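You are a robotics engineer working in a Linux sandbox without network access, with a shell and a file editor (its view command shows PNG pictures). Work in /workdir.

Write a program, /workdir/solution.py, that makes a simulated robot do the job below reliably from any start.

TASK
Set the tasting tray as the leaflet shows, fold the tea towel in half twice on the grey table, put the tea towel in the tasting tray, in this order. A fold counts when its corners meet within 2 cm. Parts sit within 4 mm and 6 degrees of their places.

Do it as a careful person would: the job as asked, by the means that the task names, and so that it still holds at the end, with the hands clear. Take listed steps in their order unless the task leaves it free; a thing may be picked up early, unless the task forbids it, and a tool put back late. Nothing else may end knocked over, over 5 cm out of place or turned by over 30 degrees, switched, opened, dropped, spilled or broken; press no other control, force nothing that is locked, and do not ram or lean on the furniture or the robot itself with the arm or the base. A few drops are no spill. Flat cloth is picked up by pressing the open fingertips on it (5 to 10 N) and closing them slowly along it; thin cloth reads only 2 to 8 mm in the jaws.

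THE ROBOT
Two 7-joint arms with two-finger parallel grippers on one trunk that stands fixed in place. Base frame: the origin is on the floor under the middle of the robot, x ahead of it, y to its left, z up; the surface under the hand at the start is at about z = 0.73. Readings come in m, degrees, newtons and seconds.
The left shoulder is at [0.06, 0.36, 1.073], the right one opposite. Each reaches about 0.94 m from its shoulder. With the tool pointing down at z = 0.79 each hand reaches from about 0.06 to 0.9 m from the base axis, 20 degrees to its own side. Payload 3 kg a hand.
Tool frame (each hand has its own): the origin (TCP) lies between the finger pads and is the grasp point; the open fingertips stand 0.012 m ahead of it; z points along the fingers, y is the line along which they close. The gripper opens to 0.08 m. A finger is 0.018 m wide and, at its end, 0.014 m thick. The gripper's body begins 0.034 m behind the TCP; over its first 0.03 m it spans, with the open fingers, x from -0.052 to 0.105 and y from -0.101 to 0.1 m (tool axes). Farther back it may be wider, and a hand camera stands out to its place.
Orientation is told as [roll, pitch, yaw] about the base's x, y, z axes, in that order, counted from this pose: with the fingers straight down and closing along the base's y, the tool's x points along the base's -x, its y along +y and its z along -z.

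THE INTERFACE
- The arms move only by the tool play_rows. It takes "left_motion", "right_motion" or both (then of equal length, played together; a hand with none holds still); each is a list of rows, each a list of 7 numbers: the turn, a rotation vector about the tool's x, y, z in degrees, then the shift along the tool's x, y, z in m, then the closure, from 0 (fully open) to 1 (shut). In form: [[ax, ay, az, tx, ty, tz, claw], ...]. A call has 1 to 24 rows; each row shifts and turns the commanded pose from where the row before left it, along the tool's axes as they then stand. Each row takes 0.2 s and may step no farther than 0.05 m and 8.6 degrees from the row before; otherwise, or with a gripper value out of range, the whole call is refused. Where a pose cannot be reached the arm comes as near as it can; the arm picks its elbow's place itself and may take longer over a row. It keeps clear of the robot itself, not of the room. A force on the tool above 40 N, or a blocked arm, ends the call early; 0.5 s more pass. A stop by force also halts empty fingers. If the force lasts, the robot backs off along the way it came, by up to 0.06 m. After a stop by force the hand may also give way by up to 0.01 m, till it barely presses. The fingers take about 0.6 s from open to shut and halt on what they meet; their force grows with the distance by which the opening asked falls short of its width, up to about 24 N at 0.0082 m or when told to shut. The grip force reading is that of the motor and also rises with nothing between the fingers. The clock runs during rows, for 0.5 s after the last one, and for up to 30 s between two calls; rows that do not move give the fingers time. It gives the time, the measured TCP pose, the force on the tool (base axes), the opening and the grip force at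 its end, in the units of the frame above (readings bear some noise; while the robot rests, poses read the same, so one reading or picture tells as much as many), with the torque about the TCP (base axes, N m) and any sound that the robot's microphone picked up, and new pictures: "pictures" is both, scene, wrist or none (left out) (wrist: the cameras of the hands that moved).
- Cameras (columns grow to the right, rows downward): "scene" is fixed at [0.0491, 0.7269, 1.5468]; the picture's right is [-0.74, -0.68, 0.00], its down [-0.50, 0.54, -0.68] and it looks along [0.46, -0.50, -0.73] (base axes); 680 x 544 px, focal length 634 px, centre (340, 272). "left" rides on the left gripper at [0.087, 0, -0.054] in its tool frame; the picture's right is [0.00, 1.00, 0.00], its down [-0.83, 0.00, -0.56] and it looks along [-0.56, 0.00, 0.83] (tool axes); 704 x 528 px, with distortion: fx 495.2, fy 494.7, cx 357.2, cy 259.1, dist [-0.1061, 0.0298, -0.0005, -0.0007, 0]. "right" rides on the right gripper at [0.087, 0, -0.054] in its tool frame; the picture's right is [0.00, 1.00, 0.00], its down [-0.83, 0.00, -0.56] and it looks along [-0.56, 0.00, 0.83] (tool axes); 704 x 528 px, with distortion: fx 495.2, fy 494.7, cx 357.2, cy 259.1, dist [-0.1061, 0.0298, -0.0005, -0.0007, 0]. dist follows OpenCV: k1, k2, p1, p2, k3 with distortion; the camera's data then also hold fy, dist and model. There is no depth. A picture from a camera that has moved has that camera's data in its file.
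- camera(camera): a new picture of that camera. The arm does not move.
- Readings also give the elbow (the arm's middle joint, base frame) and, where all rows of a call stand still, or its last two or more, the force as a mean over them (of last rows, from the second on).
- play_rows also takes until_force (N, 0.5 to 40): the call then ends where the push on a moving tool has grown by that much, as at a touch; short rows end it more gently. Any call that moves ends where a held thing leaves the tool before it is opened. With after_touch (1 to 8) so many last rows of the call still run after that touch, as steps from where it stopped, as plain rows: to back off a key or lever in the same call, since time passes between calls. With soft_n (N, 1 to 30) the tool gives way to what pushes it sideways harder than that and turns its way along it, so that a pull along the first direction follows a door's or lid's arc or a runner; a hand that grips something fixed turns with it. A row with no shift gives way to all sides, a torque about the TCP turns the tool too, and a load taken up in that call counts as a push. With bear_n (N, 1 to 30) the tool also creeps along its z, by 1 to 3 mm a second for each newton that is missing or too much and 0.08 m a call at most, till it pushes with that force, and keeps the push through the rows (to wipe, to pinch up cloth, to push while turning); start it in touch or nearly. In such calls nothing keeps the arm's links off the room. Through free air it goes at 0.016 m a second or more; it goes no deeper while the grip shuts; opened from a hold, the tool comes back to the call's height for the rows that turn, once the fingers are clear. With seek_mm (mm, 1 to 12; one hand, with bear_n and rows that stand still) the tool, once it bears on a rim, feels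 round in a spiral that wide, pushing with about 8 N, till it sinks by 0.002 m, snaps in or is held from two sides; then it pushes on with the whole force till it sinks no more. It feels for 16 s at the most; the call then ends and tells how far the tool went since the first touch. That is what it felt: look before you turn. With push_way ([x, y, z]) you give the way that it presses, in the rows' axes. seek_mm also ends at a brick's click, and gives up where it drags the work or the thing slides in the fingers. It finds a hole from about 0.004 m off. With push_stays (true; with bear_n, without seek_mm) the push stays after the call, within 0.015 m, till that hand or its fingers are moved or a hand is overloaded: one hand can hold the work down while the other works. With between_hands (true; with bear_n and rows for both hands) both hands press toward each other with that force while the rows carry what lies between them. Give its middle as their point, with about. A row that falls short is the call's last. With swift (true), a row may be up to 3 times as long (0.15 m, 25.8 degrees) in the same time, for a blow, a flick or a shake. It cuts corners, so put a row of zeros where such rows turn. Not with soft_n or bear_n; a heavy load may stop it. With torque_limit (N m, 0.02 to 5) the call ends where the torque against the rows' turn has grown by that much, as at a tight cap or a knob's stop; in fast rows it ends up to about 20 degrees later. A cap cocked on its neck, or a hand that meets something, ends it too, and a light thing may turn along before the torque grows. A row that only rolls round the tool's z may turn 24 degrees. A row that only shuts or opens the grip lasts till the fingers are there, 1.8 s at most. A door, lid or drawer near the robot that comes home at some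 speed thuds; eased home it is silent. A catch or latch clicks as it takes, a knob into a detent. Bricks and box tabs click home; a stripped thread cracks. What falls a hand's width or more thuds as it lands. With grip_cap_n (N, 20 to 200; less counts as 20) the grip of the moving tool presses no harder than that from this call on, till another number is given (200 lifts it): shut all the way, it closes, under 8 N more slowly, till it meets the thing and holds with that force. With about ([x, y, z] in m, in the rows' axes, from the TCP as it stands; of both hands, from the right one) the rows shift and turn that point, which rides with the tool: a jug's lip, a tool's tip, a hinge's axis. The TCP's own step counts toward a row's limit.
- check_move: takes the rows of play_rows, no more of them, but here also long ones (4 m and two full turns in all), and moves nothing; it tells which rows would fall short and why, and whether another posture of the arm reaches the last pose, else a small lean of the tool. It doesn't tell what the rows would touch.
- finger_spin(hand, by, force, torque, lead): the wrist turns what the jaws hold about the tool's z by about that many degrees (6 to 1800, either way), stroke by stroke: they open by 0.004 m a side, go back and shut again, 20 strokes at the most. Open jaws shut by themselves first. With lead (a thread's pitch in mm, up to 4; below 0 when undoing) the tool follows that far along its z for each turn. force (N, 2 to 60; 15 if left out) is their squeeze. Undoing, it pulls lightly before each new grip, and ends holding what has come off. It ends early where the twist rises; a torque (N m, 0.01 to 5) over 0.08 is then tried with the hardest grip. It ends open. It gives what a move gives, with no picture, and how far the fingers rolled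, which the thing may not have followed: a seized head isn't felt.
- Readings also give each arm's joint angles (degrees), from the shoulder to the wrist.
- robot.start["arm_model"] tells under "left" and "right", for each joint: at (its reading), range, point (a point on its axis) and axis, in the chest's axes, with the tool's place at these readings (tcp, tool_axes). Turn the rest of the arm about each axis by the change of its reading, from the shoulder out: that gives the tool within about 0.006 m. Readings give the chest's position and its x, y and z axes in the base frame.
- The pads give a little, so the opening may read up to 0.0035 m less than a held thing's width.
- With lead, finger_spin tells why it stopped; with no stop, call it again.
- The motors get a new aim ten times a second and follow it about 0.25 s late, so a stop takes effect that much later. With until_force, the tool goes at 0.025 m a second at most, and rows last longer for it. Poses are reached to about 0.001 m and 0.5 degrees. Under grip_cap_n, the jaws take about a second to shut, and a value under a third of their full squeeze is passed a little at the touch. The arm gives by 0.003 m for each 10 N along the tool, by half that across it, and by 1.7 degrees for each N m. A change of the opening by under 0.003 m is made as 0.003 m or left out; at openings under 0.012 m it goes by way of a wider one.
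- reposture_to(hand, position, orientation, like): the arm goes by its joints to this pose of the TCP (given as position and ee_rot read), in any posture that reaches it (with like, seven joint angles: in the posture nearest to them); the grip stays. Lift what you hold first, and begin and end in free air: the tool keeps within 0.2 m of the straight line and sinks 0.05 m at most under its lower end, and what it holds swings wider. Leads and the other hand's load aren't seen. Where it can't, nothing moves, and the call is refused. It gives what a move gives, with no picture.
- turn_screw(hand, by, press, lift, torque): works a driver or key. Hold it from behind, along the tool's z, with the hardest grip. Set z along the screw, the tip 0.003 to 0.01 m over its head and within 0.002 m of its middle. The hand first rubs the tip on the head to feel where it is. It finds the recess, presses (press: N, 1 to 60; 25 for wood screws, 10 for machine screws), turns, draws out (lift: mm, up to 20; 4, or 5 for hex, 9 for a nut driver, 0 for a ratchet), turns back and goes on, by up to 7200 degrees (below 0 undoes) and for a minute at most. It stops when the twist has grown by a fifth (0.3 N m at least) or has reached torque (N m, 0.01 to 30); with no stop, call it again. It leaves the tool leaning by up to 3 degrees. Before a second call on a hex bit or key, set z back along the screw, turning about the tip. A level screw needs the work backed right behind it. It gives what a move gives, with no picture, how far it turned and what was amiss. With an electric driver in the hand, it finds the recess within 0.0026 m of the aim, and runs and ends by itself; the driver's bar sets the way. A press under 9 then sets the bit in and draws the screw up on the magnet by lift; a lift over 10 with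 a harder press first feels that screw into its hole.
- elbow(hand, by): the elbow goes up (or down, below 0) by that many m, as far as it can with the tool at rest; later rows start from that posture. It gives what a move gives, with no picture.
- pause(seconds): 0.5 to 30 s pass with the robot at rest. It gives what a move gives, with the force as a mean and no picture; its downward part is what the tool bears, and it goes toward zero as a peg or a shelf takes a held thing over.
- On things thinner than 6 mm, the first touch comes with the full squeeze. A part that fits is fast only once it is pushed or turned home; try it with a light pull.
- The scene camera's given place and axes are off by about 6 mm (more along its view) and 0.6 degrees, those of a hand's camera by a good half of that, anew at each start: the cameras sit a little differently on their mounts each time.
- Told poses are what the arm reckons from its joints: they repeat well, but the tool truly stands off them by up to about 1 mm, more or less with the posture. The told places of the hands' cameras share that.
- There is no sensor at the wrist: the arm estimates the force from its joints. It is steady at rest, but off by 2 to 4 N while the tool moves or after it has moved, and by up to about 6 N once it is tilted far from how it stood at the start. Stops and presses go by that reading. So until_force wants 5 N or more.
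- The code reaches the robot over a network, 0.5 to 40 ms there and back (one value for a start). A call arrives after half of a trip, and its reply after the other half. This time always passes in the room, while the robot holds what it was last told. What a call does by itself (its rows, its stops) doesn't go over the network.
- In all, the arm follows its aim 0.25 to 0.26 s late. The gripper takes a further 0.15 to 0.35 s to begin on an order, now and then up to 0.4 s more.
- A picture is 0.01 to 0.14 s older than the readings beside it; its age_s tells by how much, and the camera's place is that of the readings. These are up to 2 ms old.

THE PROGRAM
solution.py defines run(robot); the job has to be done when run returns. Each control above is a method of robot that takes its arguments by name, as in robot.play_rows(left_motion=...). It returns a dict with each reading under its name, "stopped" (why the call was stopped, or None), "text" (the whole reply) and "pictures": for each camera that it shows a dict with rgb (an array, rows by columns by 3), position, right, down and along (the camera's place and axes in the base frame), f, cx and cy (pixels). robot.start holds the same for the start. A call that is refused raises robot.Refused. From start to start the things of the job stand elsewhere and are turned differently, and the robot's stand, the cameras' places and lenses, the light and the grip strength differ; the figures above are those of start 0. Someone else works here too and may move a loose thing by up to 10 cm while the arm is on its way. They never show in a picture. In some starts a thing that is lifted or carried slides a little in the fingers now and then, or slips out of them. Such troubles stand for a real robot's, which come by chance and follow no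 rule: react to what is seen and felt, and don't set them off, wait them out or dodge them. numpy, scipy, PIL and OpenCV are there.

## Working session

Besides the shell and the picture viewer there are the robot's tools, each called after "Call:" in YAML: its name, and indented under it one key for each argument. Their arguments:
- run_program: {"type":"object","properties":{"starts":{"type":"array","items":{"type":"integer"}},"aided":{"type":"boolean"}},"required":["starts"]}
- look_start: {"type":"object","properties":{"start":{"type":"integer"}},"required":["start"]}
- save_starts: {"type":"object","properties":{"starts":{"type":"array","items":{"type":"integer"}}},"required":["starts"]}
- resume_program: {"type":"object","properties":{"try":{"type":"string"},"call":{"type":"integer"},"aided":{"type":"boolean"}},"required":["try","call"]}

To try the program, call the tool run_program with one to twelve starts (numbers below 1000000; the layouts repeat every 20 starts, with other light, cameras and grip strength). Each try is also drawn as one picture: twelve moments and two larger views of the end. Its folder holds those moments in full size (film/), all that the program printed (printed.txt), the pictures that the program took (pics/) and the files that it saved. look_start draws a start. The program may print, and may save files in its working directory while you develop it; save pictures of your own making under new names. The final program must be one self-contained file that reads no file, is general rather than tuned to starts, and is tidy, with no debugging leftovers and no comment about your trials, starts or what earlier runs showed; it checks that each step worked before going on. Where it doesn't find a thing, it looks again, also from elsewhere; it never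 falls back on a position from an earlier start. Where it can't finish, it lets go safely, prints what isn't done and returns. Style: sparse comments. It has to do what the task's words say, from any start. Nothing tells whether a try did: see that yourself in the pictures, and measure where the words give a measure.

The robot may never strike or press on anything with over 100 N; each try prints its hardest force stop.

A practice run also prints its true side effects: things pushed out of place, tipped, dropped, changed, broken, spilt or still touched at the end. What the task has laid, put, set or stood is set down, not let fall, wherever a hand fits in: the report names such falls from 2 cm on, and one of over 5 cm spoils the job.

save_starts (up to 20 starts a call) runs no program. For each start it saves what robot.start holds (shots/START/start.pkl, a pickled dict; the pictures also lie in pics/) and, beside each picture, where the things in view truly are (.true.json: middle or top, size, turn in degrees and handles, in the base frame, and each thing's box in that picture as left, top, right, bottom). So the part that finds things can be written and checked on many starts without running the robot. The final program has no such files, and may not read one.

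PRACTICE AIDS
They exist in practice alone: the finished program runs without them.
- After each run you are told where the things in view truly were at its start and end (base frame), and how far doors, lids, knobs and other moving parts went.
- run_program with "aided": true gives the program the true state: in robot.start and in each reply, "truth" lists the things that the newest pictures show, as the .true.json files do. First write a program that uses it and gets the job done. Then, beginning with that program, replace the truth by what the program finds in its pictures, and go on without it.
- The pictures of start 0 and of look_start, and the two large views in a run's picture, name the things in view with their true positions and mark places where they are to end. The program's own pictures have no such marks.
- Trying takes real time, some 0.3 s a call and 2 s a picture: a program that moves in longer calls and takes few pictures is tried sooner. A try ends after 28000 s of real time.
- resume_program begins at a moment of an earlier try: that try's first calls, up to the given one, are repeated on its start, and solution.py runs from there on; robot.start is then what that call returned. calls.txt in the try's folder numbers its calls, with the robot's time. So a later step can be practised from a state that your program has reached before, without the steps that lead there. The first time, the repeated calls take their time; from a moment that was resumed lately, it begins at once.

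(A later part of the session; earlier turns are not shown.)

```bash
cd /workdir; cat src/20_parts.py src/25_fallen.py
```

```text
# ---------------------------------------------------------------- the parts and the tray

DECK, FLOOR, WALL = 0.016, 0.006, 0.028
# Pockets, from the cup's to the caddy's: (place along their row, radius).
POCKETS = ((0.066, 0.0272), (-0.008, 0.0165), (-0.072, 0.020))


def is_red(r, b):
    return ramp(r, 0.4, 0.7) * ramp(b, -0.7, -0.45)


def is_teal(r, b):
    return ramp(-r, 0.15, 0.35) * ramp(b, -0.22, -0.1)


def is_brass(r, b):
    return ramp(-b, 0.65, 0.95) * ramp(r, 0.0, 0.12)


def is_green(r, b):
    return ramp(-r, 0.03, 0.15) * ramp(-b, 0.12, 0.25)


def is_grey(r, b):
    return ramp(np.hypot(r, b), 0.3, 0.18)


@dataclass(frozen=True)
class Part:
    """A round part. Heights count from its foot; a circle is (height, radius)."""
    name: str
    colour: object
    height: float
    radius: float
    face: tuple      # circles seen whole from above
    sides: tuple     # circles of which only the near arc shows
    grip: float      # width where it is gripped
    tips: float      # how low the fingertips may reach
    pocket: int
    under: object    # the part that it rests on, if any
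    seat: float      # its foot over the table when in place
    entry: float     # its foot over the table when it meets the rim


CUP = Part("cup", is_grey, 0.066, 0.0296, ((0.066, 0.0296), (0.066, 0.0261)), ((0.001, 0.0258),),
           0.058, 0.041, 0, None, FLOOR, DECK)
BASKET = Part("basket", is_grey, 0.055, 0.0296, ((0.055, 0.0296), (0.055, 0.026)), ((0.0405, 0.0296), (0.001, 0.0208)),
              0.058, 0.0422, 0, CUP, 0.030, 0.072)
CUP_LID = Part("cup lid", is_teal, 0.026, 0.0295, ((0.0095, 0.0294), (0.026, 0.0078)), (),
               0.015, 0.012, 0, BASKET, 0.078, 0.085)
TIMER = Part("sand timer", is_red, 0.084, 0.016, ((0.082, 0.0158),), ((0.072, 0.0157), (0.001, 0.0155)),
             0.031, 0.064, 1, None, FLOOR, DECK)
CADDY = Part("caddy", is_green, 0.046, 0.0195, ((0.046, 0.0195), (0.046, 0.0168)), ((0.0005, 0.019),),
             0.0386, 0.026, 2, None, FLOOR, DECK)
CADDY_LID = Part("caddy lid", is_brass, 0.024, 0.0196, ((0.008, 0.0196), (0.024, 0.0058)), (),
                 0.013, 0.011, 2, CADDY, 0.045, 0.052)
LEAFLET_ORDER = (CUP, BASKET, CUP_LID, TIMER, CADDY, CADDY_LID)


@dataclass
class Tray:
    row: np.ndarray   # middle of the row of pockets
    yaw: float

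    def spot(self, ahead, left):
        return self.row + ahead * way(self.yaw) + left * way(self.yaw + 90)

    def pocket(self, k):
        return self.spot(0, POCKETS[k][0])

    def local(self, points):
        return (np.asarray(points)[..., :2] - self.row) @ np.array([way(self.yaw), way(self.yaw + 90)]).T

    def gap(self, points):
        """Level distance from its outline, below 0 inside."""
        q = np.abs(self.local(points) - [0.137, 0]) - [0.185, 0.105]
        return np.linalg.norm(np.maximum(q, 0), axis=-1) + np.minimum(q.max(-1), 0)


def part_score(view, part, grid, foot=0.0):
    height, radius = part.face[0]
    rgb, valid = view.chart(grid, foot + height)
    ring = ring_score(edge_field(np.log(rgb + 8), valid, 0.8), [r for h, r in part.face if h == height], grid.cell)
    tint = part.colour(*hues(blur(rgb, 1))) * valid
    return np.maximum(ring, 0) * ramp(ring_mean(tint, 0, radius - 0.001, grid.cell), 0.25, 0.7)


def spot_part(view, part, grid, foot=0.0, count=3):
    """Likely places of a standing part, best first: (score, xy)."""
    return [(s, grid.xy(k)) for s, k in peaks(part_score(view, part, grid, foot), part.radius / grid.cell, count)]


def spot_tray(view, grid, seated=()):
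    """The tray by its three pockets, or by the parts that sit in them: (score, tray)."""
    rgb, valid = view.chart(grid, DECK)
    field = edge_field(np.log(rgb + 8), valid, 0.8)
    r, b = hues(rgb)
    wood = ramp(r, 0.08, 0.18) * ramp(-b, 0.25, 0.4)
    rings = [np.maximum(ring_score(field, [radius], grid.cell), 0) * ring_mean(wood, radius, radius + 0.008, grid.cell)
             for _, radius in POCKETS]
    for k, part in {part.pocket: part for part in seated}.items():
        rings[k] = np.maximum(rings[k], part_score(view, part, grid, part.seat))
    best = (0.0, None)
    yaws = np.arange(-180, 180, 0.5)
    along = np.stack([way(y + 90) for y in yaws])
    near = [blur(cv2.dilate(ring.astype(np.float32), np.ones((5, 5))), 1.5) for ring in rings]
    for score, index in peaks(rings[0], 0.02 / grid.cell, 4):
        rows = grid.xy(index) - POCKETS[0][0] * along
        total = np.cbrt(score * np.prod([grid.read(near[k], rows + POCKETS[k][0] * along) for k in (1, 2)], axis=0))
        k = total.argmax()
        if total[k] > best[0]:
            best = (float(total[k]), Tray(rows[k], float(yaws[k])))
    return best


def outline(circles, towards=None, arc=180, count=64):
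    """Points and tangents of circles round the z axis, within `arc` degrees of a heading."""
    angle = np.radians((towards or 0) + np.linspace(-arc, arc, int(count * arc / 180) + 8, endpoint=False))
    radial = np.c_[np.cos(angle), np.sin(angle), 0 * angle]
    points = [radial * r + UP * h for h, r in circles]
    return np.reshape(points, (-1, 3)), np.tile(np.cross(UP, radial), (len(circles), 1))


def posed(points, pose):
    """A pose is the foot's place and a rotation vector."""
    return Rotation.from_rotvec(pose[3:]).apply(points) + pose[:3]


def fit_outline(view, points, tangents, place, start, slack, held=False):
    """Fit an outline to the edges. place(parameters) gives its pose; returns the parameters and the share that fits."""
    start, slack = np.array(start, float), np.array(slack, float)
    values, share = start, 0.0
    for reach in (0.002, 0.0012, 0.0008):
        pose = place(values)
        uv = view.project(posed(points, pose))
        along = view.project(posed(points + 0.0005 * tangents, pose)) - uv
        normal = along[:, ::-1] * [1, -1] / (np.linalg.norm(along, axis=1)[:, None] + 1e-9)
        span = max(reach * view.focal[0] / np.linalg.norm(pose[:3] - view.place), 2.0)
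        steps = np.linspace(-span, span, 25)
        profile = sample(view.log, uv[:, None] + normal[:, None] * steps[:, None])
        slope = np.linalg.norm(np.gradient(profile, steps, axis=1), axis=2)
        k = (slope * np.exp(-0.25 * (steps / span) ** 2)).argmax(1)
        shown = (uv > 2).all(1) & (uv < np.array(view.free.shape[::-1]) - 3).all(1)
        if not held:
            shown &= sample(view.free, uv) > 0.99
        good = shown & (k > 0) & (k < 24) & (slope.max(1) > 0.025)
        if good.sum() < 12:
            return values, 0.0
        edge = (uv + normal * steps[k][:, None])[good]

        def misfit(v):
            off = ((view.project(posed(points[good], place(v))) - edge) * normal[good]).sum(1)
            return np.r_[off / 0.6, (v - start) / slack]

        fit = least_squares(misfit, values, loss="soft_l1", x_scale=slack, max_nfev=15)
        values = fit.x
        share = (np.abs(fit.fun[:good.sum()]) < 2.5).sum() / max(shown.sum(), 0.6 * len(points))
    return values, float(share)


def fit_level(view, circles, foot, sides=(), give=1e-5):
    """Refine the foot of something round and upright; `give` is how far its height may be off."""
    whole, near = outline(circles), outline(sides, heading(view.place - foot), 55)
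    points, tangents = (np.r_[a, b] for a, b in zip(whole, near))
    return fit_outline(view, points, tangents, lambda v: np.r_[v, 0, 0, 0], foot, [0.01, 0.01, give])


def fit_pockets(view, tray):
    """The tray as this picture shows it, and the middles of the pockets that were seen."""
    _, guess = max((spot_tray(view, Grid.around(tray.row, 0.16, 0.001)), (0.45, tray)), key=lambda s: s[0])
    seen = {}
    for k, (_, radius) in enumerate(POCKETS):
        if view.sees(at(guess.pocket(k), DECK)):
            foot, share = fit_level(view, [(DECK, radius)], at(guess.pocket(k)))
            if share > 0.6:
                seen[k] = foot + UP * DECK
    if len(seen) < 2:
        return None, seen
    first, last = min(seen), max(seen)
    yaw = heading(seen[first] - seen[last]) - 90
    return Tray(np.mean([p[:2] - POCKETS[k][0] * way(yaw + 90) for k, p in seen.items()], 0), yaw), seen


def fit_part(view, part, foot, reach=0.045):
    """The foot of the part near this place and at its height, or None."""
    score, xy = spot_part(view, part, Grid.around(foot, reach, 0.0007), foot[2] - TABLE, 1)[0]
    found, share = fit_level(view, part.face, np.r_[xy, foot[2]], give=0.003)
    ray = found + UP * part.face[0][0] - view.place
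    return found + ray * (foot[2] - found[2]) / ray[2] if score > 0.22 and share > 0.5 else None


def whiteness(view, part, foot):
    """How much lighter the part's rim is than the grey round it, as a log ratio."""
    grid = Grid.around(foot, 0.07, 0.001)
    rgb, valid = view.chart(grid, foot[2] - TABLE + part.height)
    light, r = np.log(rgb.mean(2) + 4), np.linalg.norm(grid.points()[..., :2] - foot[:2], axis=2)
    table = (r > 0.036) & valid & (is_grey(*hues(rgb)) > 0.5)
    return np.median(light[np.abs(r - 0.0278) < 0.001]) - np.median(light[table]) if table.any() else 1.0


def locate(views, part, foot):
    """The foot of a standing part from two views, its height included, or None."""
    rise = UP * part.face[0][0]
    for reach in (0.045, 0.035):
        feet = [fit_part(view, part, foot, reach) for view in views]
        if any(f is None for f in feet):
            return None
        rays = [unit(f + rise - view.place) for f, view in zip(feet, views)]
        across = [np.eye(3) - np.outer(ray, ray) for ray in rays]
        foot = np.linalg.solve(sum(across), sum(a @ view.place for a, view in zip(across, views))) - rise
    return foot if TABLE - 0.004 < foot[2] < TABLE + 0.1 else None


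def fit_mount(sightings, mount, layout, slack):
    """The camera's offset on its mount that makes the views agree on a rigid layout of marks, placed within `slack`."""
    bearings = [(view, key, (p - view.place) @ view.pose()[1]) for view, seen in sightings for key, p in seen.items()]
    middle = np.mean(list(layout.values()), axis=0)

    def misfit(v):
        errors = []
        for view, key, bearing in bearings:
            place, axes = view.pose(v[:6])
            q = (spin(np.degrees(v[8])) @ (layout[key] - middle) + middle + [v[6], v[7], 0] - place) @ axes
            errors.append((q[:2] - bearing[:2] * q[2] / bearing[2]) / (0.0002 + 0.0007 * q[2]))
        return np.r_[np.ravel(errors), v[:3] / 0.004, v[3:6] / 0.007, v[6:8] / slack, v[8] / (5 * slack)]

    fit = least_squares(misfit, np.r_[mount, 0, 0, 0], loss="soft_l1", x_scale=1e-3)
    return fit.x[:6], float(np.median(np.abs(fit.fun[:2 * len(bearings)])))


def straight_edge(evidence, grid, least):
    """The best line running about along y: (x at y = 0, slope), or None."""
    rows, columns = np.nonzero(evidence > 0.1)
    xy, weight = grid.xy(np.c_[rows, columns]), evidence[rows, columns] * grid.cell
    best = (least, None)
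    for slope in np.tan(np.radians(np.arange(-30, 30.1, 0.4))):
        bins = np.round((xy[:, 0] - slope * xy[:, 1] + 2) / grid.cell).astype(int)
        votes = np.convolve(np.bincount(bins, weight, 3), np.ones(3), "same")
        if votes.max() > best[0]:
            best = (votes.max(), (votes.argmax() * grid.cell - 2, slope))
    return best[1]


def border_marks(rgb, valid):
    """Going down the rows: where a plain grey top begins, and where something paler stands on it."""
    log, valid = np.log(rgb + 8), cv2.erode(valid.astype(np.uint8), np.ones((15, 5)))
    crest = np.linalg.norm(slopes(log)[0], axis=2)
    crest = ramp(crest, 0.03, 0.07) * (crest >= ndimage.maximum_filter1d(crest, 5, axis=0)) * valid
    soft = blur(log, 1.2)
    before, after, well_before = (np.roll(soft, n, 0) for n in (4, -4, 7))
    grey_before, grey_after = (is_grey(*hues(np.exp(v) - 8)) for v in (before, after))
    paler = ramp(after.mean(2) - np.maximum(before, well_before).mean(2), 0.08, 0.2)
    plain = np.roll(ramp(blur(np.linalg.norm(slopes(soft), axis=0).mean(2), 6), 0.012, 0.007), -25, 0)
    differs = ramp(np.linalg.norm(after - before, axis=2), 0.1, 0.2) * ramp(hues(np.exp(before) - 8)[0], -0.4, -0.25)
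    return crest * grey_after * plain * differs, crest * grey_before * grey_after * paler


def spot_borders(view, grid):
    """The table's near edge and the leaflet's foot."""
    top, paler = border_marks(*view.chart(grid))
    edge = straight_edge(top, grid, 0.12)
    x, y, _ = np.moveaxis(grid.points(), -1, 0)
    behind = x > edge[0] + edge[1] * y + 0.15 if edge else True
    return edge, straight_edge(paler * behind, grid, 0.14)


def spot_table_end(view, grid):
    """The table's left end: (y at x = 0, slope), or None."""
    high = grid.xy(np.array(grid.shape) - 1)
    top, _ = border_marks(*(np.ascontiguousarray(np.rot90(image)) for image in view.chart(grid)))
    edge = straight_edge(top, Grid((-high[1], grid.low[0]), (-grid.low[1], high[0]), grid.cell), 0.12)
    return edge and (-edge[0], -edge[1])
# ---------------------------------------------------------------- parts that have tipped over

# (height, radius) from the foot up.
PROFILES = {CUP: ((0, 0.0258), (0.066, 0.0296)),
            BASKET: ((0, 0.0208), (0.0405, 0.0235), (0.0405, 0.0296), (0.055, 0.0296)),
            TIMER: ((0, 0.0157), (0.012, 0.0157), (0.072, 0.0157), (0.084, 0.0157)),
            CADDY: ((0, 0.0193), (0.046, 0.0195))}


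def units(vectors):
    return vectors / (np.linalg.norm(vectors, axis=-1, keepdims=True) + 1e-9)


def contour(part, middles, axes, eye):
    """For each pose, the points and steps of the part's outline; a step is nil where the eye cannot see it."""
    profile = np.array(PROFILES[part]) - [part.height / 2, 0]
    sight = units(eye - middles)
    side = units(np.cross(axes, sight))
    basis = np.stack([np.cross(side, axes), side, axes], 1)
    facing = (axes * sight).sum(1)[:, None]
    angle = np.radians(np.arange(15, 360, 30))
    radial, around = (np.c_[np.cos(angle + turn), np.sin(angle + turn), 0 * angle] for turn in (0, np.pi / 2))
    near = radial[:, 0] > 0
    circles = [(*circle, near | (end * facing > 0.1)) for circle, end in zip(profile, [-1, *[0] * (len(profile) - 2), 1])]
    circles += [(profile[-1, 0], radius, (facing > 0.2) | (near < 0)) for _, radius in part.face[1:]]
    pieces = [(radial * radius + UP * height, around * radius * np.pi / 6, shown) for height, radius, shown in circles]
    for low, high in zip(profile, profile[1:]):
        count = int(np.ceil((high[0] - low[0]) / 0.012))
        for k, sign in np.ndindex(count, 2):
            point, step = (np.array([[0, (-1) ** sign * r, h]]) for h, r in (low + (high - low) * (k + 0.5) / count, (high - low) / count))
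            pieces.append((point, step, np.abs(facing) < 0.95))
    points, steps, shown = (np.concatenate(some, axis) for some, axis in zip(zip(*pieces), (0, 0, 1)))
    return middles[:, None] + points @ basis, steps @ basis * shown[..., None]


def edge_planes(view, blurring):
    """Twelve pictures, one above the other, of the edges that run at 0, 15, 30 ... degrees."""
    a, b = edge_field(view.log, view.free > 0, 0.6)
    planes = [np.maximum(a * np.cos(turn) - b * np.sin(turn), 0) ** 2 for turn in np.radians(np.arange(0, 360, 30))]
    return np.vstack([blur(cv2.dilate(plane, disc(round(blurring))), 0.3 + blurring / 2) for plane in np.float32(planes)])


def pose_scores(part, views, planes, middles, axes):
    """How well each pose's outline runs along edges, over the views that show it."""
    total, length = 0.0, 0.0
    for view, edges in zip(views, planes):
        points, steps = contour(part, middles, axes, view.place)
        uv = view.project(points)
        u, v = np.moveaxis(view.project(points + 0.1 * steps) - uv, -1, 0)
        weight = np.hypot(u, v) * sample(view.free, uv) * np.linalg.norm(view.place - middles, axis=1)[:, None] / view.focal[0]
        uv[..., 1] += np.round(np.degrees(np.arctan2(v, u)) / 15) % 12 * len(view.free)
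        total, length = total + (sample(edges, uv) * weight).sum(1), length + weight.sum(1)
    return total / (length + 0.015)


def lowest(part, axes):
    """How far the part reaches below its middle."""
    rise = axes[..., 2]
    return np.max([r * np.sqrt(np.maximum(1 - rise ** 2, 0)) - (h - part.height / 2) * rise for h, r in PROFILES[part]], axis=0)


def search_pose(views, part, xy, reach):
    """(score, middle, axis) of the part near this place: random poses, of which the best are varied ever more finely."""
    views = [view for view in views if view.sees(at(xy, 0.025))][:4]
    if len(views) < 2:
        return 0.0, at(xy), UP
    random = np.random.default_rng(0)
    axes = units(random.normal(size=(12000, 3)))
    middles = np.c_[xy[:2] + random.uniform(-reach, reach, (len(axes), 2)),
                    TABLE + lowest(part, axes) + random.exponential(0.004, len(axes))]
    for spread, keep in ((0.003, 300), (0.002, 100), (0.0012, 40), (0.0007, 20), (0.0004, 10), (0.0004, 1)):
        planes = [edge_planes(view, 0.8 * spread * view.focal[0] / np.linalg.norm(view.place - at(xy))) for view in views]
        scores = pose_scores(part, views, planes, middles, axes)
        best = np.argsort(-scores)[:keep]
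        picks = np.resize(best, 6 * keep + 500)
        noise = random.normal(size=(2, len(picks), 3)) * spread
        noise[:, :keep] = 0
        axes, middles = units(axes[picks] + 2 * noise[0] / part.height), middles[picks] + noise[1]
        axes, middles = np.r_[axes, -axes], np.r_[middles, middles]
        middles[:, 2] = np.maximum(middles[:, 2], TABLE + lowest(part, axes) - 0.002)
    return float(scores.max()), middles[0], axes[0]


def sand_down(views, middle, axis):
    """The timer's ends are alike, but the sand lies in the lower bulb."""
    ends = middle + np.outer([-0.019, 0.019], axis)
    lower, upper = np.median([sample(blur(view.rgb, 3), view.project(ends)) @ [1, 0, -1] for view in views], axis=0)
    return axis if lower > upper else -axis


def stray_spots(views, part, grid, count):
    """Small patches in the part's colour that are rich in edges in all views, best first."""
    marks = []
    for view in views:
        rgb, valid = view.chart(grid, 0.025)
        busy = np.hypot(*edge_field(np.log(blur(rgb, 0.8) + 8), valid, 0.8)) ** 2 * part.colour(*hues(blur(rgb, 1)))
        mark = ring_mean(busy, 0, 0.035, grid.cell) - ring_mean(busy, 0.05, 0.07, grid.cell)
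        marks.append(np.ma.array(mark, mask=ring_mean(valid, 0, 0.03, grid.cell) < 0.9))
    marks = np.ma.array(marks)
    score = np.ma.median(marks, 0).filled(0) * (marks.count(0) > 1)
    return [grid.xy(index) for value, index in peaks(score, 0.03 / grid.cell, count) if value > 0]
```

```bash
cd /workdir; cat src/40_tray.py
```

```text
# ---------------------------------------------------------------- setting the tray

SURVEY = ((0.12, 0.27), (0.08, 0.33), (0.14, 0.05), (0.1, 0.48), (0.0, 0.2), (0.22, 0.25), (0.1, -0.15))
SEARCH = [np.zeros(2)] + [r * way(a) for r, first in ((0.0016, 0), (0.003, 30)) for a in range(first, 360, 60)]


def part_points(part):
    return outline([(h, part.radius) for h in (0, part.height / 2, part.height)], count=12)[0]


def grasp_pose(part, foot, yaw, lean):
    """The tool's pose with its pads on the upper end of the part."""
    axes = tool(yaw, lean)
    height = part.tips + 0.012 * np.cos(np.radians(lean)) + 0.008 * abs(np.sin(np.radians(lean)))
    middle = min(height - 0.003, (part.tips + part.height) / 2)
    return foot + UP * middle + axes[:, 2] * (height - middle) / axes[2, 2], axes


def slant_grasp(part, foot, yaw, lean):
    """The same for any lean, where nothing round the part limits how low the fingers reach."""
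    axes = tool(yaw, lean)
    return foot + UP * (part.tips + part.height) / 2 - 0.005 * axes[:, 2], axes


class Hold:
    """Where a part sits in the fingers. Its edges, as seen right after gripping, tell if it slides or swings."""

    def __init__(self, part, hand, view, stand):
        self.part, self.hand = part, hand
        self.points, self.tangents = outline(part.face + part.sides, heading(carried(np.linalg.inv(stand), view.place)), 55, 60)
        self.seat = np.linalg.inv(view.hand) @ stand
        self.down = -self.seat[:3, 2]
        self.seat[1, 3] = 0
        nudges = [frame([x, y, 0], np.eye(3)) @ self.seat for x, y in block((-0.003, 0.003), (-0.003, 0.003), (0, 0), 0.0004)[:, :2]]
        sharpness = self.profiles(view, nudges)[..., 4:9].max(-1).mean(-1)
        self.seat[1, 3] = nudges[sharpness.argmax()][1, 3]
        self.first, self.slide = self.seat, 0.0
        self.edges = self.profiles(view, [self.seat])[0]
        self.edges -= self.edges.mean(-1, keepdims=True)

    def profiles(self, view, seats):
        """For each seat and each circle of the part, the mean edge strength across it."""
        poses = view.hand @ np.array(seats)
        uv, ahead = (view.project(p @ poses[:, :3, :3].transpose(0, 2, 1) + poses[:, None, :3, 3])
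                     for p in (self.points, self.points + 0.0005 * self.tangents))
        normal = (ahead - uv)[..., ::-1] * [1, -1] / (np.linalg.norm(ahead - uv, axis=-1, keepdims=True) + 1e-9)
        across = sample(view.log, uv[:, :, None] + normal[:, :, None] * np.linspace(-8.5, 8.5, 14)[:, None])
        slope = np.linalg.norm(np.diff(across, axis=2), axis=-1)
        return (slope / (slope + 0.06)).reshape(len(seats), len(self.part.face + self.part.sides), -1, 13).mean(2)

    def moved(self, slide, swing):
        return frame(slide * self.down, Rotation.from_euler("y", swing, degrees=True).as_matrix()) @ self.first

    def best(self, view, slides, swings, circles):
        trials = [(slide, swing) for slide in slides for swing in swings]
        now, then = self.profiles(view, [self.moved(*t) for t in trials])[:, :circles], self.edges[:circles]
        now -= now.mean(-1, keepdims=True)
        power = (then ** 2).sum()
        match = (now * then).sum((1, 2)) / np.sqrt(power * np.maximum((now ** 2).sum((1, 2)), 0.5 * power))
        return float(match.max()), trials[match.argmax()]

    def update(self, view):
        """Follow a slide by the upper circles, as the foot may be hidden; returns whether the part hangs straight."""
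        upper = sum(height > 0.005 for height, _ in self.part.face + self.part.sides)
        still = self.best(view, self.slide + np.array([-0.0003, 0, 0.0003]), [0], upper)[0]
        slid, (slide, _) = self.best(view, np.arange(-0.01, 0.02, 0.0003), [0], upper)
        note("   hold", round(still, 2), round(slid, 2), round(slide * 1e3, 1))
        if max(still, slid) < 0.6:
            swung, motion = self.best(view, np.arange(-0.003, 0.012, 0.0006), np.arange(-30, 30.1, 1.2), None)
            note("   swung", round(swung, 2), round(motion[0] * 1e3, 1), round(motion[1], 1))
            if swung > 0.8:
                self.seat = self.moved(*motion)
                return abs(motion[1]) < 3
        if slid > still + 0.15:
            self.slide = slide
        self.seat = self.moved(self.slide, 0)
        return max(still, slid) > 0.4

    def load(self, slack=0.0):
        points = carried(self.seat, part_points(self.part))
        return np.r_[points, points + slack * self.down]

    def pose_for(self, foot, yaw):
        """The tool's pose that stands the part upright on this point."""
        upright = self.seat[:3, :3].T
        axes = spin(yaw - heading(upright[:, 1]) + 90) @ upright
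        return foot - axes @ self.seat[:3, 3], axes

    def mask(self, view):
        corners = view.project(carried(view.hand, self.load() * 1.05), True)
        cv2.fillConvexPoly(view.free, cv2.convexHull(corners.astype(np.int32)), 0)


class TraySetter:
    def __init__(self, bench):
        self.bench, self.arms = bench, bench.arms
        self.hold = None

    def goal(self, part):
        return at(self.bench.tray.pocket(part.pocket), part.seat)

    def overlook(self, k):
        return self.bench.look_at("right", at(self.bench.tray.spot(*SURVEY[k])), 0.5, 12 * (k % 2), 30 - 18 * (k % 2))

    def survey(self, wanted):
        """Look over the table until the wanted part is found."""
        bench = self.bench
        views = []
        bench.loose.pop(wanted, None)
        for k in range(len(SURVEY)):
            views.append(self.overlook(k))
            bench.note_borders(views[-1])
            self.note_parts(views)
            missing = [p for p in LEAFLET_ORDER if bench.foot_of(p) is None]
            if bench.leaflet and wanted not in missing and (not missing or k >= 3):
                return
        if wanted not in bench.loose:
            raise Trouble(f"the {wanted.name} was not found")

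    def note_parts(self, views):
        bench = self.bench
        grid = Grid(bench.tray.row - [0.2, 0.3], bench.tray.row + [0.42, 0.7], 0.001)
        taken = [bench.foot_of(p) for p in bench.seated]
        towel, found = Cloth(views[-1], grid, bench.tray, 0.03), {}
        for part in LEAFLET_ORDER:
            if part in bench.seated:
                continue
            for score, xy in spot_part(views[-1], part, grid, count=6 if part is CADDY else 4):
                if part is CADDY and towel.area > 0.008 and towel.covers(xy):
                    score -= 0.2
                if score > (0.55 if part.colour in (is_grey, is_green) else 0.3) and all(dist(xy, t) > 0.028 for t in taken):
                    if part.colour is is_grey and CUP not in bench.seated:
                        score = self.agreement(views, part, xy)
                    found[part] = max(found.get(part, (0.35, None)), (score, xy), key=lambda f: f[0])
        bench.loose.update({part: at(xy) for part, (_, xy) in found.items() if xy is not None})
        note("  parts", {p.name: (round(s, 2), None if xy is None else xy.round(3).tolist()) for p, (s, xy) in found.items()})

    @staticmethod
    def agreement(views, part, xy):
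        """Cup and basket have the same rim. It coincides between views only at its true height, and the cup's is white."""
        feet = [(view, fit_part(view, part, at(xy))) for view in views if view.sees(at(xy, part.height))]
        feet = [(view, foot) for view, foot in feet if foot is not None and dist(foot, xy) < 0.02]
        if len(feet) < 2 or (min(whiteness(view, part, foot) for view, foot in feet) > 0.27) != (part is CUP):
            return 0.0
        return float(ramp(np.median([dist(foot, xy) for _, foot in feet[:-1]]), 0.006, 0.001))

    def inspect(self, part, foot):
        """Where the part stands near this place, seen aslant and from above, and whether it stands level."""
        views = [self.bench.look_at("right", foot + UP * part.height, 0.19, 0, pitch) for pitch in (0, 34)]
        foot = locate(views, part, foot)
        note("  inspect", part.name, None if foot is None else (((foot - self.goal(part)) * 1e3).round(1), [round(fit_level(v, part.face, foot)[1], 2) for v in views]), self.arms.robot.truth.get(TRUE[part.name], {}).get("tilt"))
        return foot, foot is not None and fit_level(views[0], part.face, foot, give=0.003)[1] > 0.72

    def awkwardness(self, hand, point, axes, width, without):
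        points = hand_points(width) @ axes.T + point
        gap = min(self.bench.room(points, without), points[:, 2].min() - TABLE + 0.002)
        effort = max(strain(hand, point, axes), strain(hand, point + 0.07 * UP, axes))
        return ramp(gap, 0.016, 0.004) + 10 * ramp(gap, 0.004, -0.02) + effort ** 2 + 10 * ramp(effort, 0.85, 1.2)

    def stance(self, hand, part, foot, lean, width, without, grasp=grasp_pose):
        """The best turn of the hand at this place: (cost, yaw)."""
        return min((self.awkwardness(hand, *grasp(part, foot, yaw, lean), width, without) + abs(yaw) / 300, yaw)
                   for yaw in range(-100, 101, 10))

    def plan(self, hand, part, goal):
        """(cost, lean, yaw to take it, yaw to put it down); the lean stays, so the part stays upright."""
        foot, options = self.bench.loose[part], []
        stack = [part, part.under, part.under and part.under.under]
        for lean in (0, 10, -10, 18, -18, 26):
            take = self.stance(hand, part, foot, lean, min(part.grip + 0.022, 0.08), stack if foot[2] > TABLE + 0.02 else [part])
            put = self.stance(hand, part, goal, lean, part.grip + 0.012, stack)
            options.append((take[0] + put[0] + abs(lean) / 40, lean, take[1], put[1]))
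        return min(options)

    def take(self, hand, part, lean, yaw):
        bench, arms = self.bench, self.arms
        arms.opening[hand] = min(part.grip + 0.022, 0.08)
        place = bench.loose[part]
        point, axes = grasp_pose(part, place, yaw, lean)
        bench.travel(hand, point + 0.075 * UP, axes, margin=0.02)
        view = arms.look(hand)
        foot = fit_part(view, part, place)
        if foot is None or dist(foot, place) > 0.012:
            raise Trouble(f"the {part.name} is not where it was")
        if part is CUP and whiteness(view, part, foot) < 0.2:
            raise Trouble("this is not the cup")
        point = grasp_pose(part, foot, yaw, lean)[0]
        stopped = arms.move(hand, np.r_[point[:2], foot[2] + part.height + 0.022], axes, 0.025)
        score, xy = spot_part(arms.look(hand), part, Grid.around(foot, 0.04, 0.0007), foot[2] - TABLE, 1)[0]
        if stopped or score < 0.15 or dist(xy, foot) > 0.005:
            raise Trouble(f"the {part.name} has moved")
        self.grasp(hand, part, frame(foot, np.eye(3)), point, axes)

    def grasp(self, hand, part, stand, point, axes):
        """Go in to this pose and grip the part; stand is the frame at its foot."""
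        arms = self.arms
        if arms.move(hand, point, axes, 0.005, until_force=12) or arms.settle(hand, point, axes):
            raise Trouble(f"the fingers met something at the {part.name}")
        arms.grip([hand], 0.0)
        hold = Hold(part, hand, arms.look(hand), stand)
        note("  grip", arms.width(hand), (hold.seat[:3, 3] * 1e3).round(1))
        if abs(arms.width(hand) - part.grip) > 0.004:
            raise Trouble(f"the {part.name} is not well in the fingers")
        self.bench.loose.pop(part, None)
        self.hold = hold

    def holding(self):
        return self.hold and abs(self.arms.width(self.hold.hand) - self.hold.part.grip) < 0.005

    def check(self, straight=True):
        if not self.holding():
            raise Trouble(f"the {self.hold.part.name} slipped out")
        view = self.arms.look(self.hold.hand)
        if not self.hold.update(view) and straight:
            raise Trouble(f"the {self.hold.part.name} has turned in the fingers")
        self.hold.mask(view)
        return view

    def carry(self, foot, yaw):
        hold = self.hold
        self.bench.travel(hold.hand, *hold.pose_for(foot, yaw), hold.load(0.008), margin=0.006, step=0.03)

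    def sight(self, view, part):
        """The middle of the opening that the part goes into."""
        tray = self.bench.tray
        if part.under:
            foot = fit_part(view, part.under, self.goal(part.under))
        else:
            radius = POCKETS[part.pocket][1]
            grid = Grid.around(tray.pocket(part.pocket), radius + 0.016, 0.0007)
            rgb, valid = view.chart(grid, DECK)
            (score, index), = peaks(ring_score(edge_field(np.log(rgb + 8), valid, 0.8), [radius], grid.cell), 1, 1)
            foot, share = fit_level(view, [(DECK, radius)], at(grid.xy(index)))
            foot = foot if score > 0.25 and share > 0.5 else None
        if foot is None:
            raise Trouble(f"the place for the {part.name} was not seen")
        note("  sight", ((foot[:2] - tray.pocket(part.pocket)) * 1e3).round(1))
        tray.row = tray.row + foot[:2] - tray.pocket(part.pocket)
        return foot[:2]

    def insert(self, xy, yaw):
        """Try the aim, then a ring round it, until the part sinks in."""
        arms, hold = self.arms, self.hold
        part, hand = hold.part, hold.hand
        self.bench.travel(hand, *hold.pose_for(at(xy, part.entry + 0.014), yaw), hold.load(), margin=0.002, step=0.025)
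        for offset in SEARCH:
            self.check()
            above, axes = hold.pose_for(at(xy + offset, part.entry + 0.003), yaw)
            if arms.settle(hand, above, axes, 0.01):
                break
            free = arms.force(hand)[2]
            arms.move(hand, above - 0.007 * UP, axes, 0.0025)
            note("  probe", (offset * 1e3).round(1), round((above[2] - arms.point(hand)[2] - 0.003) * 1e3, 1), arms.force(hand))
            if above[2] - arms.point(hand)[2] > 0.0053 and arms.force(hand)[2] - free < 7:
                home = np.r_[arms.point(hand)[:2], above[2] - 0.003 - part.entry + part.seat]
                if arms.point(hand)[2] > home[2] + 0.008:
                    arms.move(hand, home + 0.004 * UP, axes, 0.005, until_force=12)
                arms.move(hand, home, axes, 0.002, until_force=9)
                note("  home", round((arms.point(hand)[2] - home[2]) * 1e3, 1), arms.force(hand))
                slide = hold.slide
                self.check(straight=False)
                if arms.point(hand)[2] - (hold.slide - slide) < home[2] + min(0.009, part.entry - part.seat - 0.002):
                    return
            arms.move(hand, np.r_[arms.point(hand)[:2], above[2] + 0.002], axes, 0.008)
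        raise Trouble(f"the {part.name} does not go in")

    def release(self):
        hand, self.hold = self.hold.hand, None
        self.arms.grip([hand], min(self.arms.width(hand) + 0.012, 0.08))
        self.arms.shift([hand], 0.05 * UP, 0.02)

    def free_spot(self, hand):
        """Bare table beside the tray, in easy reach."""
        bench = self.bench
        spots = [at(bench.tray.spot(ahead, left)) for ahead in np.arange(0, 0.25, 0.03) for left in np.arange(0.17, 0.34, 0.03)]
        return max(spots, key=lambda p: min(bench.room(p[None]), 0.07)
                   - 0.05 * max(strain(h, p + 0.06 * UP, tool()) for h in {hand, "right"}))

    def put_down(self, spot, yaw):
        hold = self.hold
        self.arms.shift([hold.hand], 0.015 * UP, 0.015)
        self.carry(spot + 0.016 * UP, yaw)
        self.check(straight=False)
        self.arms.move(hold.hand, *hold.pose_for(spot + 0.006 * UP, yaw), step=0.003, until_force=9)
        self.arms.move(hold.hand, *hold.pose_for(spot - 0.002 * UP, yaw), step=0.003, until_force=9)
        self.bench.loose[hold.part] = spot
        self.release()

    def set_part(self, part):
        bench = self.bench
        cost, lean, take_yaw, put_yaw = self.plan("right", part, self.goal(part))
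        note(" plan", part.name, round(cost, 2), lean, take_yaw, put_yaw)
        if cost > 3:
            spot = self.free_spot("left")
            other = self.plan("left", part, spot)
            if other[0] < cost - 1:
                bench.park("right")
                self.take("left", part, *other[1:3])
                self.put_down(spot, other[3])
                bench.park("left")
                return
        self.take("right", part, lean, take_yaw)
        aside = way(put_yaw) * (2 * part.radius - 0.005)
        self.arms.shift(["right"], 0.016 * UP, 0.008)
        self.carry(at(self.goal(part)[:2] + aside, max(part.entry + 0.018, WALL + 0.016)), put_yaw)
        self.insert(self.sight(self.check(), part), put_yaw)
        self.release()
        bench.loose[part] = self.goal(part)

    def find_tipped(self, part):
        """The frame at the part's foot if it lies or leans somewhere, else None."""
        bench = self.bench

        def clear(xy, share):
            return bench.room(at(xy, 0.015)[None], [part, "tray"]) > share * part.radius

        views = [self.overlook(k) for k in range(len(SURVEY))]
        grid = Grid(bench.tray.row - [0.12, 0.25], bench.tray.row + [0.36, 0.6], 0.002)
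        towel = Cloth(views[1], Grid(bench.tray.row - [0.12, 0.25], bench.tray.row + [0.4, 0.8], 0.001), bench.tray, 0.02)
        spots = [xy for xy in stray_spots(views, part, grid, 24)
                 if clear(xy, 0.3) and not (part is CADDY and towel.area > 0.008 and towel.covers(xy))]
        guesses = sorted((search_pose(views, part, xy, 0.018) for xy in spots[:6]), key=lambda guess: -guess[0])
        note("  guesses", [(round(s, 2), (m * 1e3).round(), round(tilt(a))) for s, m, a in guesses])
        found = []
        for score, middle, _ in guesses:
            settled = len(found) > 1 or any(f[0] > score + 0.1 or dist(f[1], middle) < 0.02 for f in found)
            if score > 0.33 and clear(middle, 0.6) and not settled:
                views = [bench.look_at("right", middle, 0.23, *turn) for turn in ((-80, 0), (0, 0), (0, 50), (80, 0))]
                score, middle, axis = search_pose(views, part, middle, 0.008)
                found.append((score, middle, sand_down(views, middle, axis) if part is TIMER else axis))
                note("  tipped", round(score, 2), (middle * 1e3).round(), round(tilt(found[-1][2])), round(heading(found[-1][2])), self.arms.robot.truth.get(TRUE[part.name]))
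        score, middle, axis = max(found, key=lambda f: f[0], default=(0.0, None, UP))
        if score < (0.5 if part is CADDY else 0.38) or not 15 < tilt(axis) < 135:
            return None
        return frame(middle - axis * part.height / 2, Rotation.from_euler("yz", [tilt(axis), heading(axis)], degrees=True).as_matrix())

    def ways_to_stand(self, hand, part, stand, opening):
        """Each as (cost, hand, the tool's frame to take it, where and with what yaw to put it down)."""
        spot = self.free_spot(hand)
        for lean in range(-70, 71, 7):
            cost, put_yaw = self.stance(hand, part, spot, lean, opening, [], slant_grasp)
            for side, roll in product((0, 180), range(-30, 31, 6)):
                pose = stand @ frame(*slant_grasp(part, np.zeros(3), side + roll, lean))
                extra = self.awkwardness(hand, pose[:3, 3], pose[:3, :3], opening, []) + (hand == "left")
                yield cost + extra + (abs(lean) + abs(roll) + tilt(-pose[:3, 2])) / 200, hand, pose, spot, put_yaw

    def lay_clear(self, part, stand, opening):
        """Take a tipped part from above and lay it where the hand has room to stand it up."""
        bench, arms = self.bench, self.arms
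        middle, along = carried(stand, UP * part.height / 2), heading(stand[:3, 2])
        spot = self.free_spot("right") + UP * (middle[2] - TABLE)
        options = []
        for turn in range(-135, 181, 45):
            motion = frame(spot, spin(turn)) @ frame(-middle, np.eye(3))
            later = min(option[0] for option in self.ways_to_stand("right", part, motion @ stand, opening))
            for yaw, shift, roll in product((along, along + 180), (-0.3, 0, 0.3), (-20, 0, 20)):
                take = frame(middle + shift * (part.height - 0.01) * stand[:3, 2] + 0.004 * UP, tool(yaw, 0, roll))
                cost = sum(self.awkwardness("right", p[:3, 3], p[:3, :3], part.grip + 0.008, []) for p in (take, motion @ take))
                options.append((cost + later + abs(shift) + abs(roll) / 60 + abs(turn) / 400, take, motion))
        cost, take, motion = min(options, key=lambda option: option[0])
        note("  lay clear", round(cost, 2), take[:3, 3], tilt(-take[:3, 2]), heading(motion[:3, 0]), spot)
        point, axes, put = take[:3, 3], take[:3, :3], motion @ take
        bench.park("left")
        arms.opening["right"] = part.grip + 0.008
        bench.travel("right", point - 0.06 * axes[:, 2], axes, margin=0.02)
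        arms.move("right", point, axes, 0.005, until_force=12)
        arms.grip(["right"], 0.0)
        if arms.width("right") < 0.6 * part.grip:
            raise Trouble(f"the {part.name} is not in the fingers")
        arms.shift(["right"], 0.035 * UP, 0.01)
        load = carried(np.linalg.inv(take) @ stand, part_points(part))
        bench.travel("right", put[:3, 3] + 0.02 * UP, put[:3, :3], load, margin=0.006, step=0.03)
        arms.move("right", put[:3, 3] - 0.002 * UP, put[:3, :3], 0.003, until_force=9)
        arms.grip(["right"], part.grip + 0.008)
        arms.shift(["right"], -0.06 * put[:3, 2], 0.015)

    def stand_up(self, part, stand, tried):
        """Take a tipped part across its upper end, turn it upright and set it on the table; returns whether it stands."""
        bench, arms = self.bench, self.arms
        bench.loose.pop(part, None)
        opening = part.grip + 0.014
        ways = [option for hand in HANDS for option in self.ways_to_stand(hand, part, stand, opening)]
        cost, hand, pose, spot, put_yaw = min(ways, key=lambda option: option[0])
        point, axes = pose[:3, 3], pose[:3, :3]
        note("  stand up", round(cost, 2), hand, round(tilt(-axes[:, 2])), round(axes[2, 0], 2), round(heading(axes[:, 1]) - 90), put_yaw, spot)
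        if (tried % 2 if cost > 3 else tried % 3 == 0):
            self.lay_clear(part, stand, opening)
            return False
        if cost > 6:
            raise Trouble(f"the {part.name} lies out of reach")
        bench.park(other_hand(hand))
        arms.opening[hand] = opening
        bench.travel(hand, point - 0.05 * axes[:, 2] + 0.05 * UP, axes, margin=0.02)
        arms.move(hand, point - 0.045 * axes[:, 2], axes, 0.02)
        self.grasp(hand, part, stand, point, axes)
        arms.shift([hand], 0.025 * UP, 0.008)
        self.put_down(spot, put_yaw)
        bench.park("left")
        return True

    def recover(self):
        """Set down what is held, get the hands clear and find the tray again."""
        bench, arms = self.bench, self.arms
        if self.holding():
            hand = self.hold.hand
            try:
                self.put_down(self.free_spot(hand), heading(arms.axes(hand)[:, 1]) - 90)
            except Trouble:
                if self.holding():
                    raise
        if self.hold:
            point, goal = arms.point(self.hold.hand), self.goal(self.hold.part)
            bench.loose[self.hold.part], self.hold = goal if dist(point, goal) < 0.03 else at(point), None
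        for hand in HANDS:
            if arms.point(hand)[2] < TABLE + 0.16:
                arms.grip([hand], min(arms.width(hand) + 0.012, 0.08))
                arms.shift([hand], 0.08 * UP, 0.02)
        bench.park("left")
        bench.find_tray()

    def find(self, part):
        """Bring the part's place up to date; returns whether it sits where it belongs."""
        bench = self.bench
        for surveyed in (False, True):
            if part in bench.loose and bench.tray.gap(bench.loose[part]) < 0:
                foot, level = self.inspect(part, bench.loose[part])
                if foot is not None:
                    bench.loose[part] = foot
                    return level and dist(foot, self.goal(part)) < 0.006 and abs(foot[2] - self.goal(part)[2]) < 0.004
            if not surveyed:
                self.survey(part)
        return False

    def recheck(self):
        """Whatever no longer shows in its place counts as loose again."""
        bench = self.bench
        view = bench.find_tray()
        for part in (CUP_LID, TIMER, CADDY_LID):
            foot = fit_part(view, part, self.goal(part))
            if foot is None or dist(foot, self.goal(part)) > 0.005:
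                bench.seated.remove(part)
                bench.loose[part] = self.goal(part)

    def seat(self, part):
        bench, upset, tried = self.bench, False, 0
        for _ in range(12):
            try:
                if upset and part in PROFILES and (stand := self.find_tipped(part)) is not None:
                    tried += 1
                    if not self.stand_up(part, stand, tried):
                        continue
                upset = False
                if self.find(part):
                    del bench.loose[part]
                    bench.seated.append(part)
                    return
                self.set_part(part)
            except Trouble as trouble:
                note("TROUBLE", trouble, self.arms.robot.truth.get(TRUE[part.name]))
                upset = True
                self.recover()
        raise Trouble(f"the {part.name} could not be set")

    def run(self):
        bench = self.bench
        for rechecks in range(3):
            for part in LEAFLET_ORDER:
                if part not in bench.seated:
                    self.seat(part)
            if rechecks < 2:
                self.recheck()
            if not bench.loose:
                return
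```

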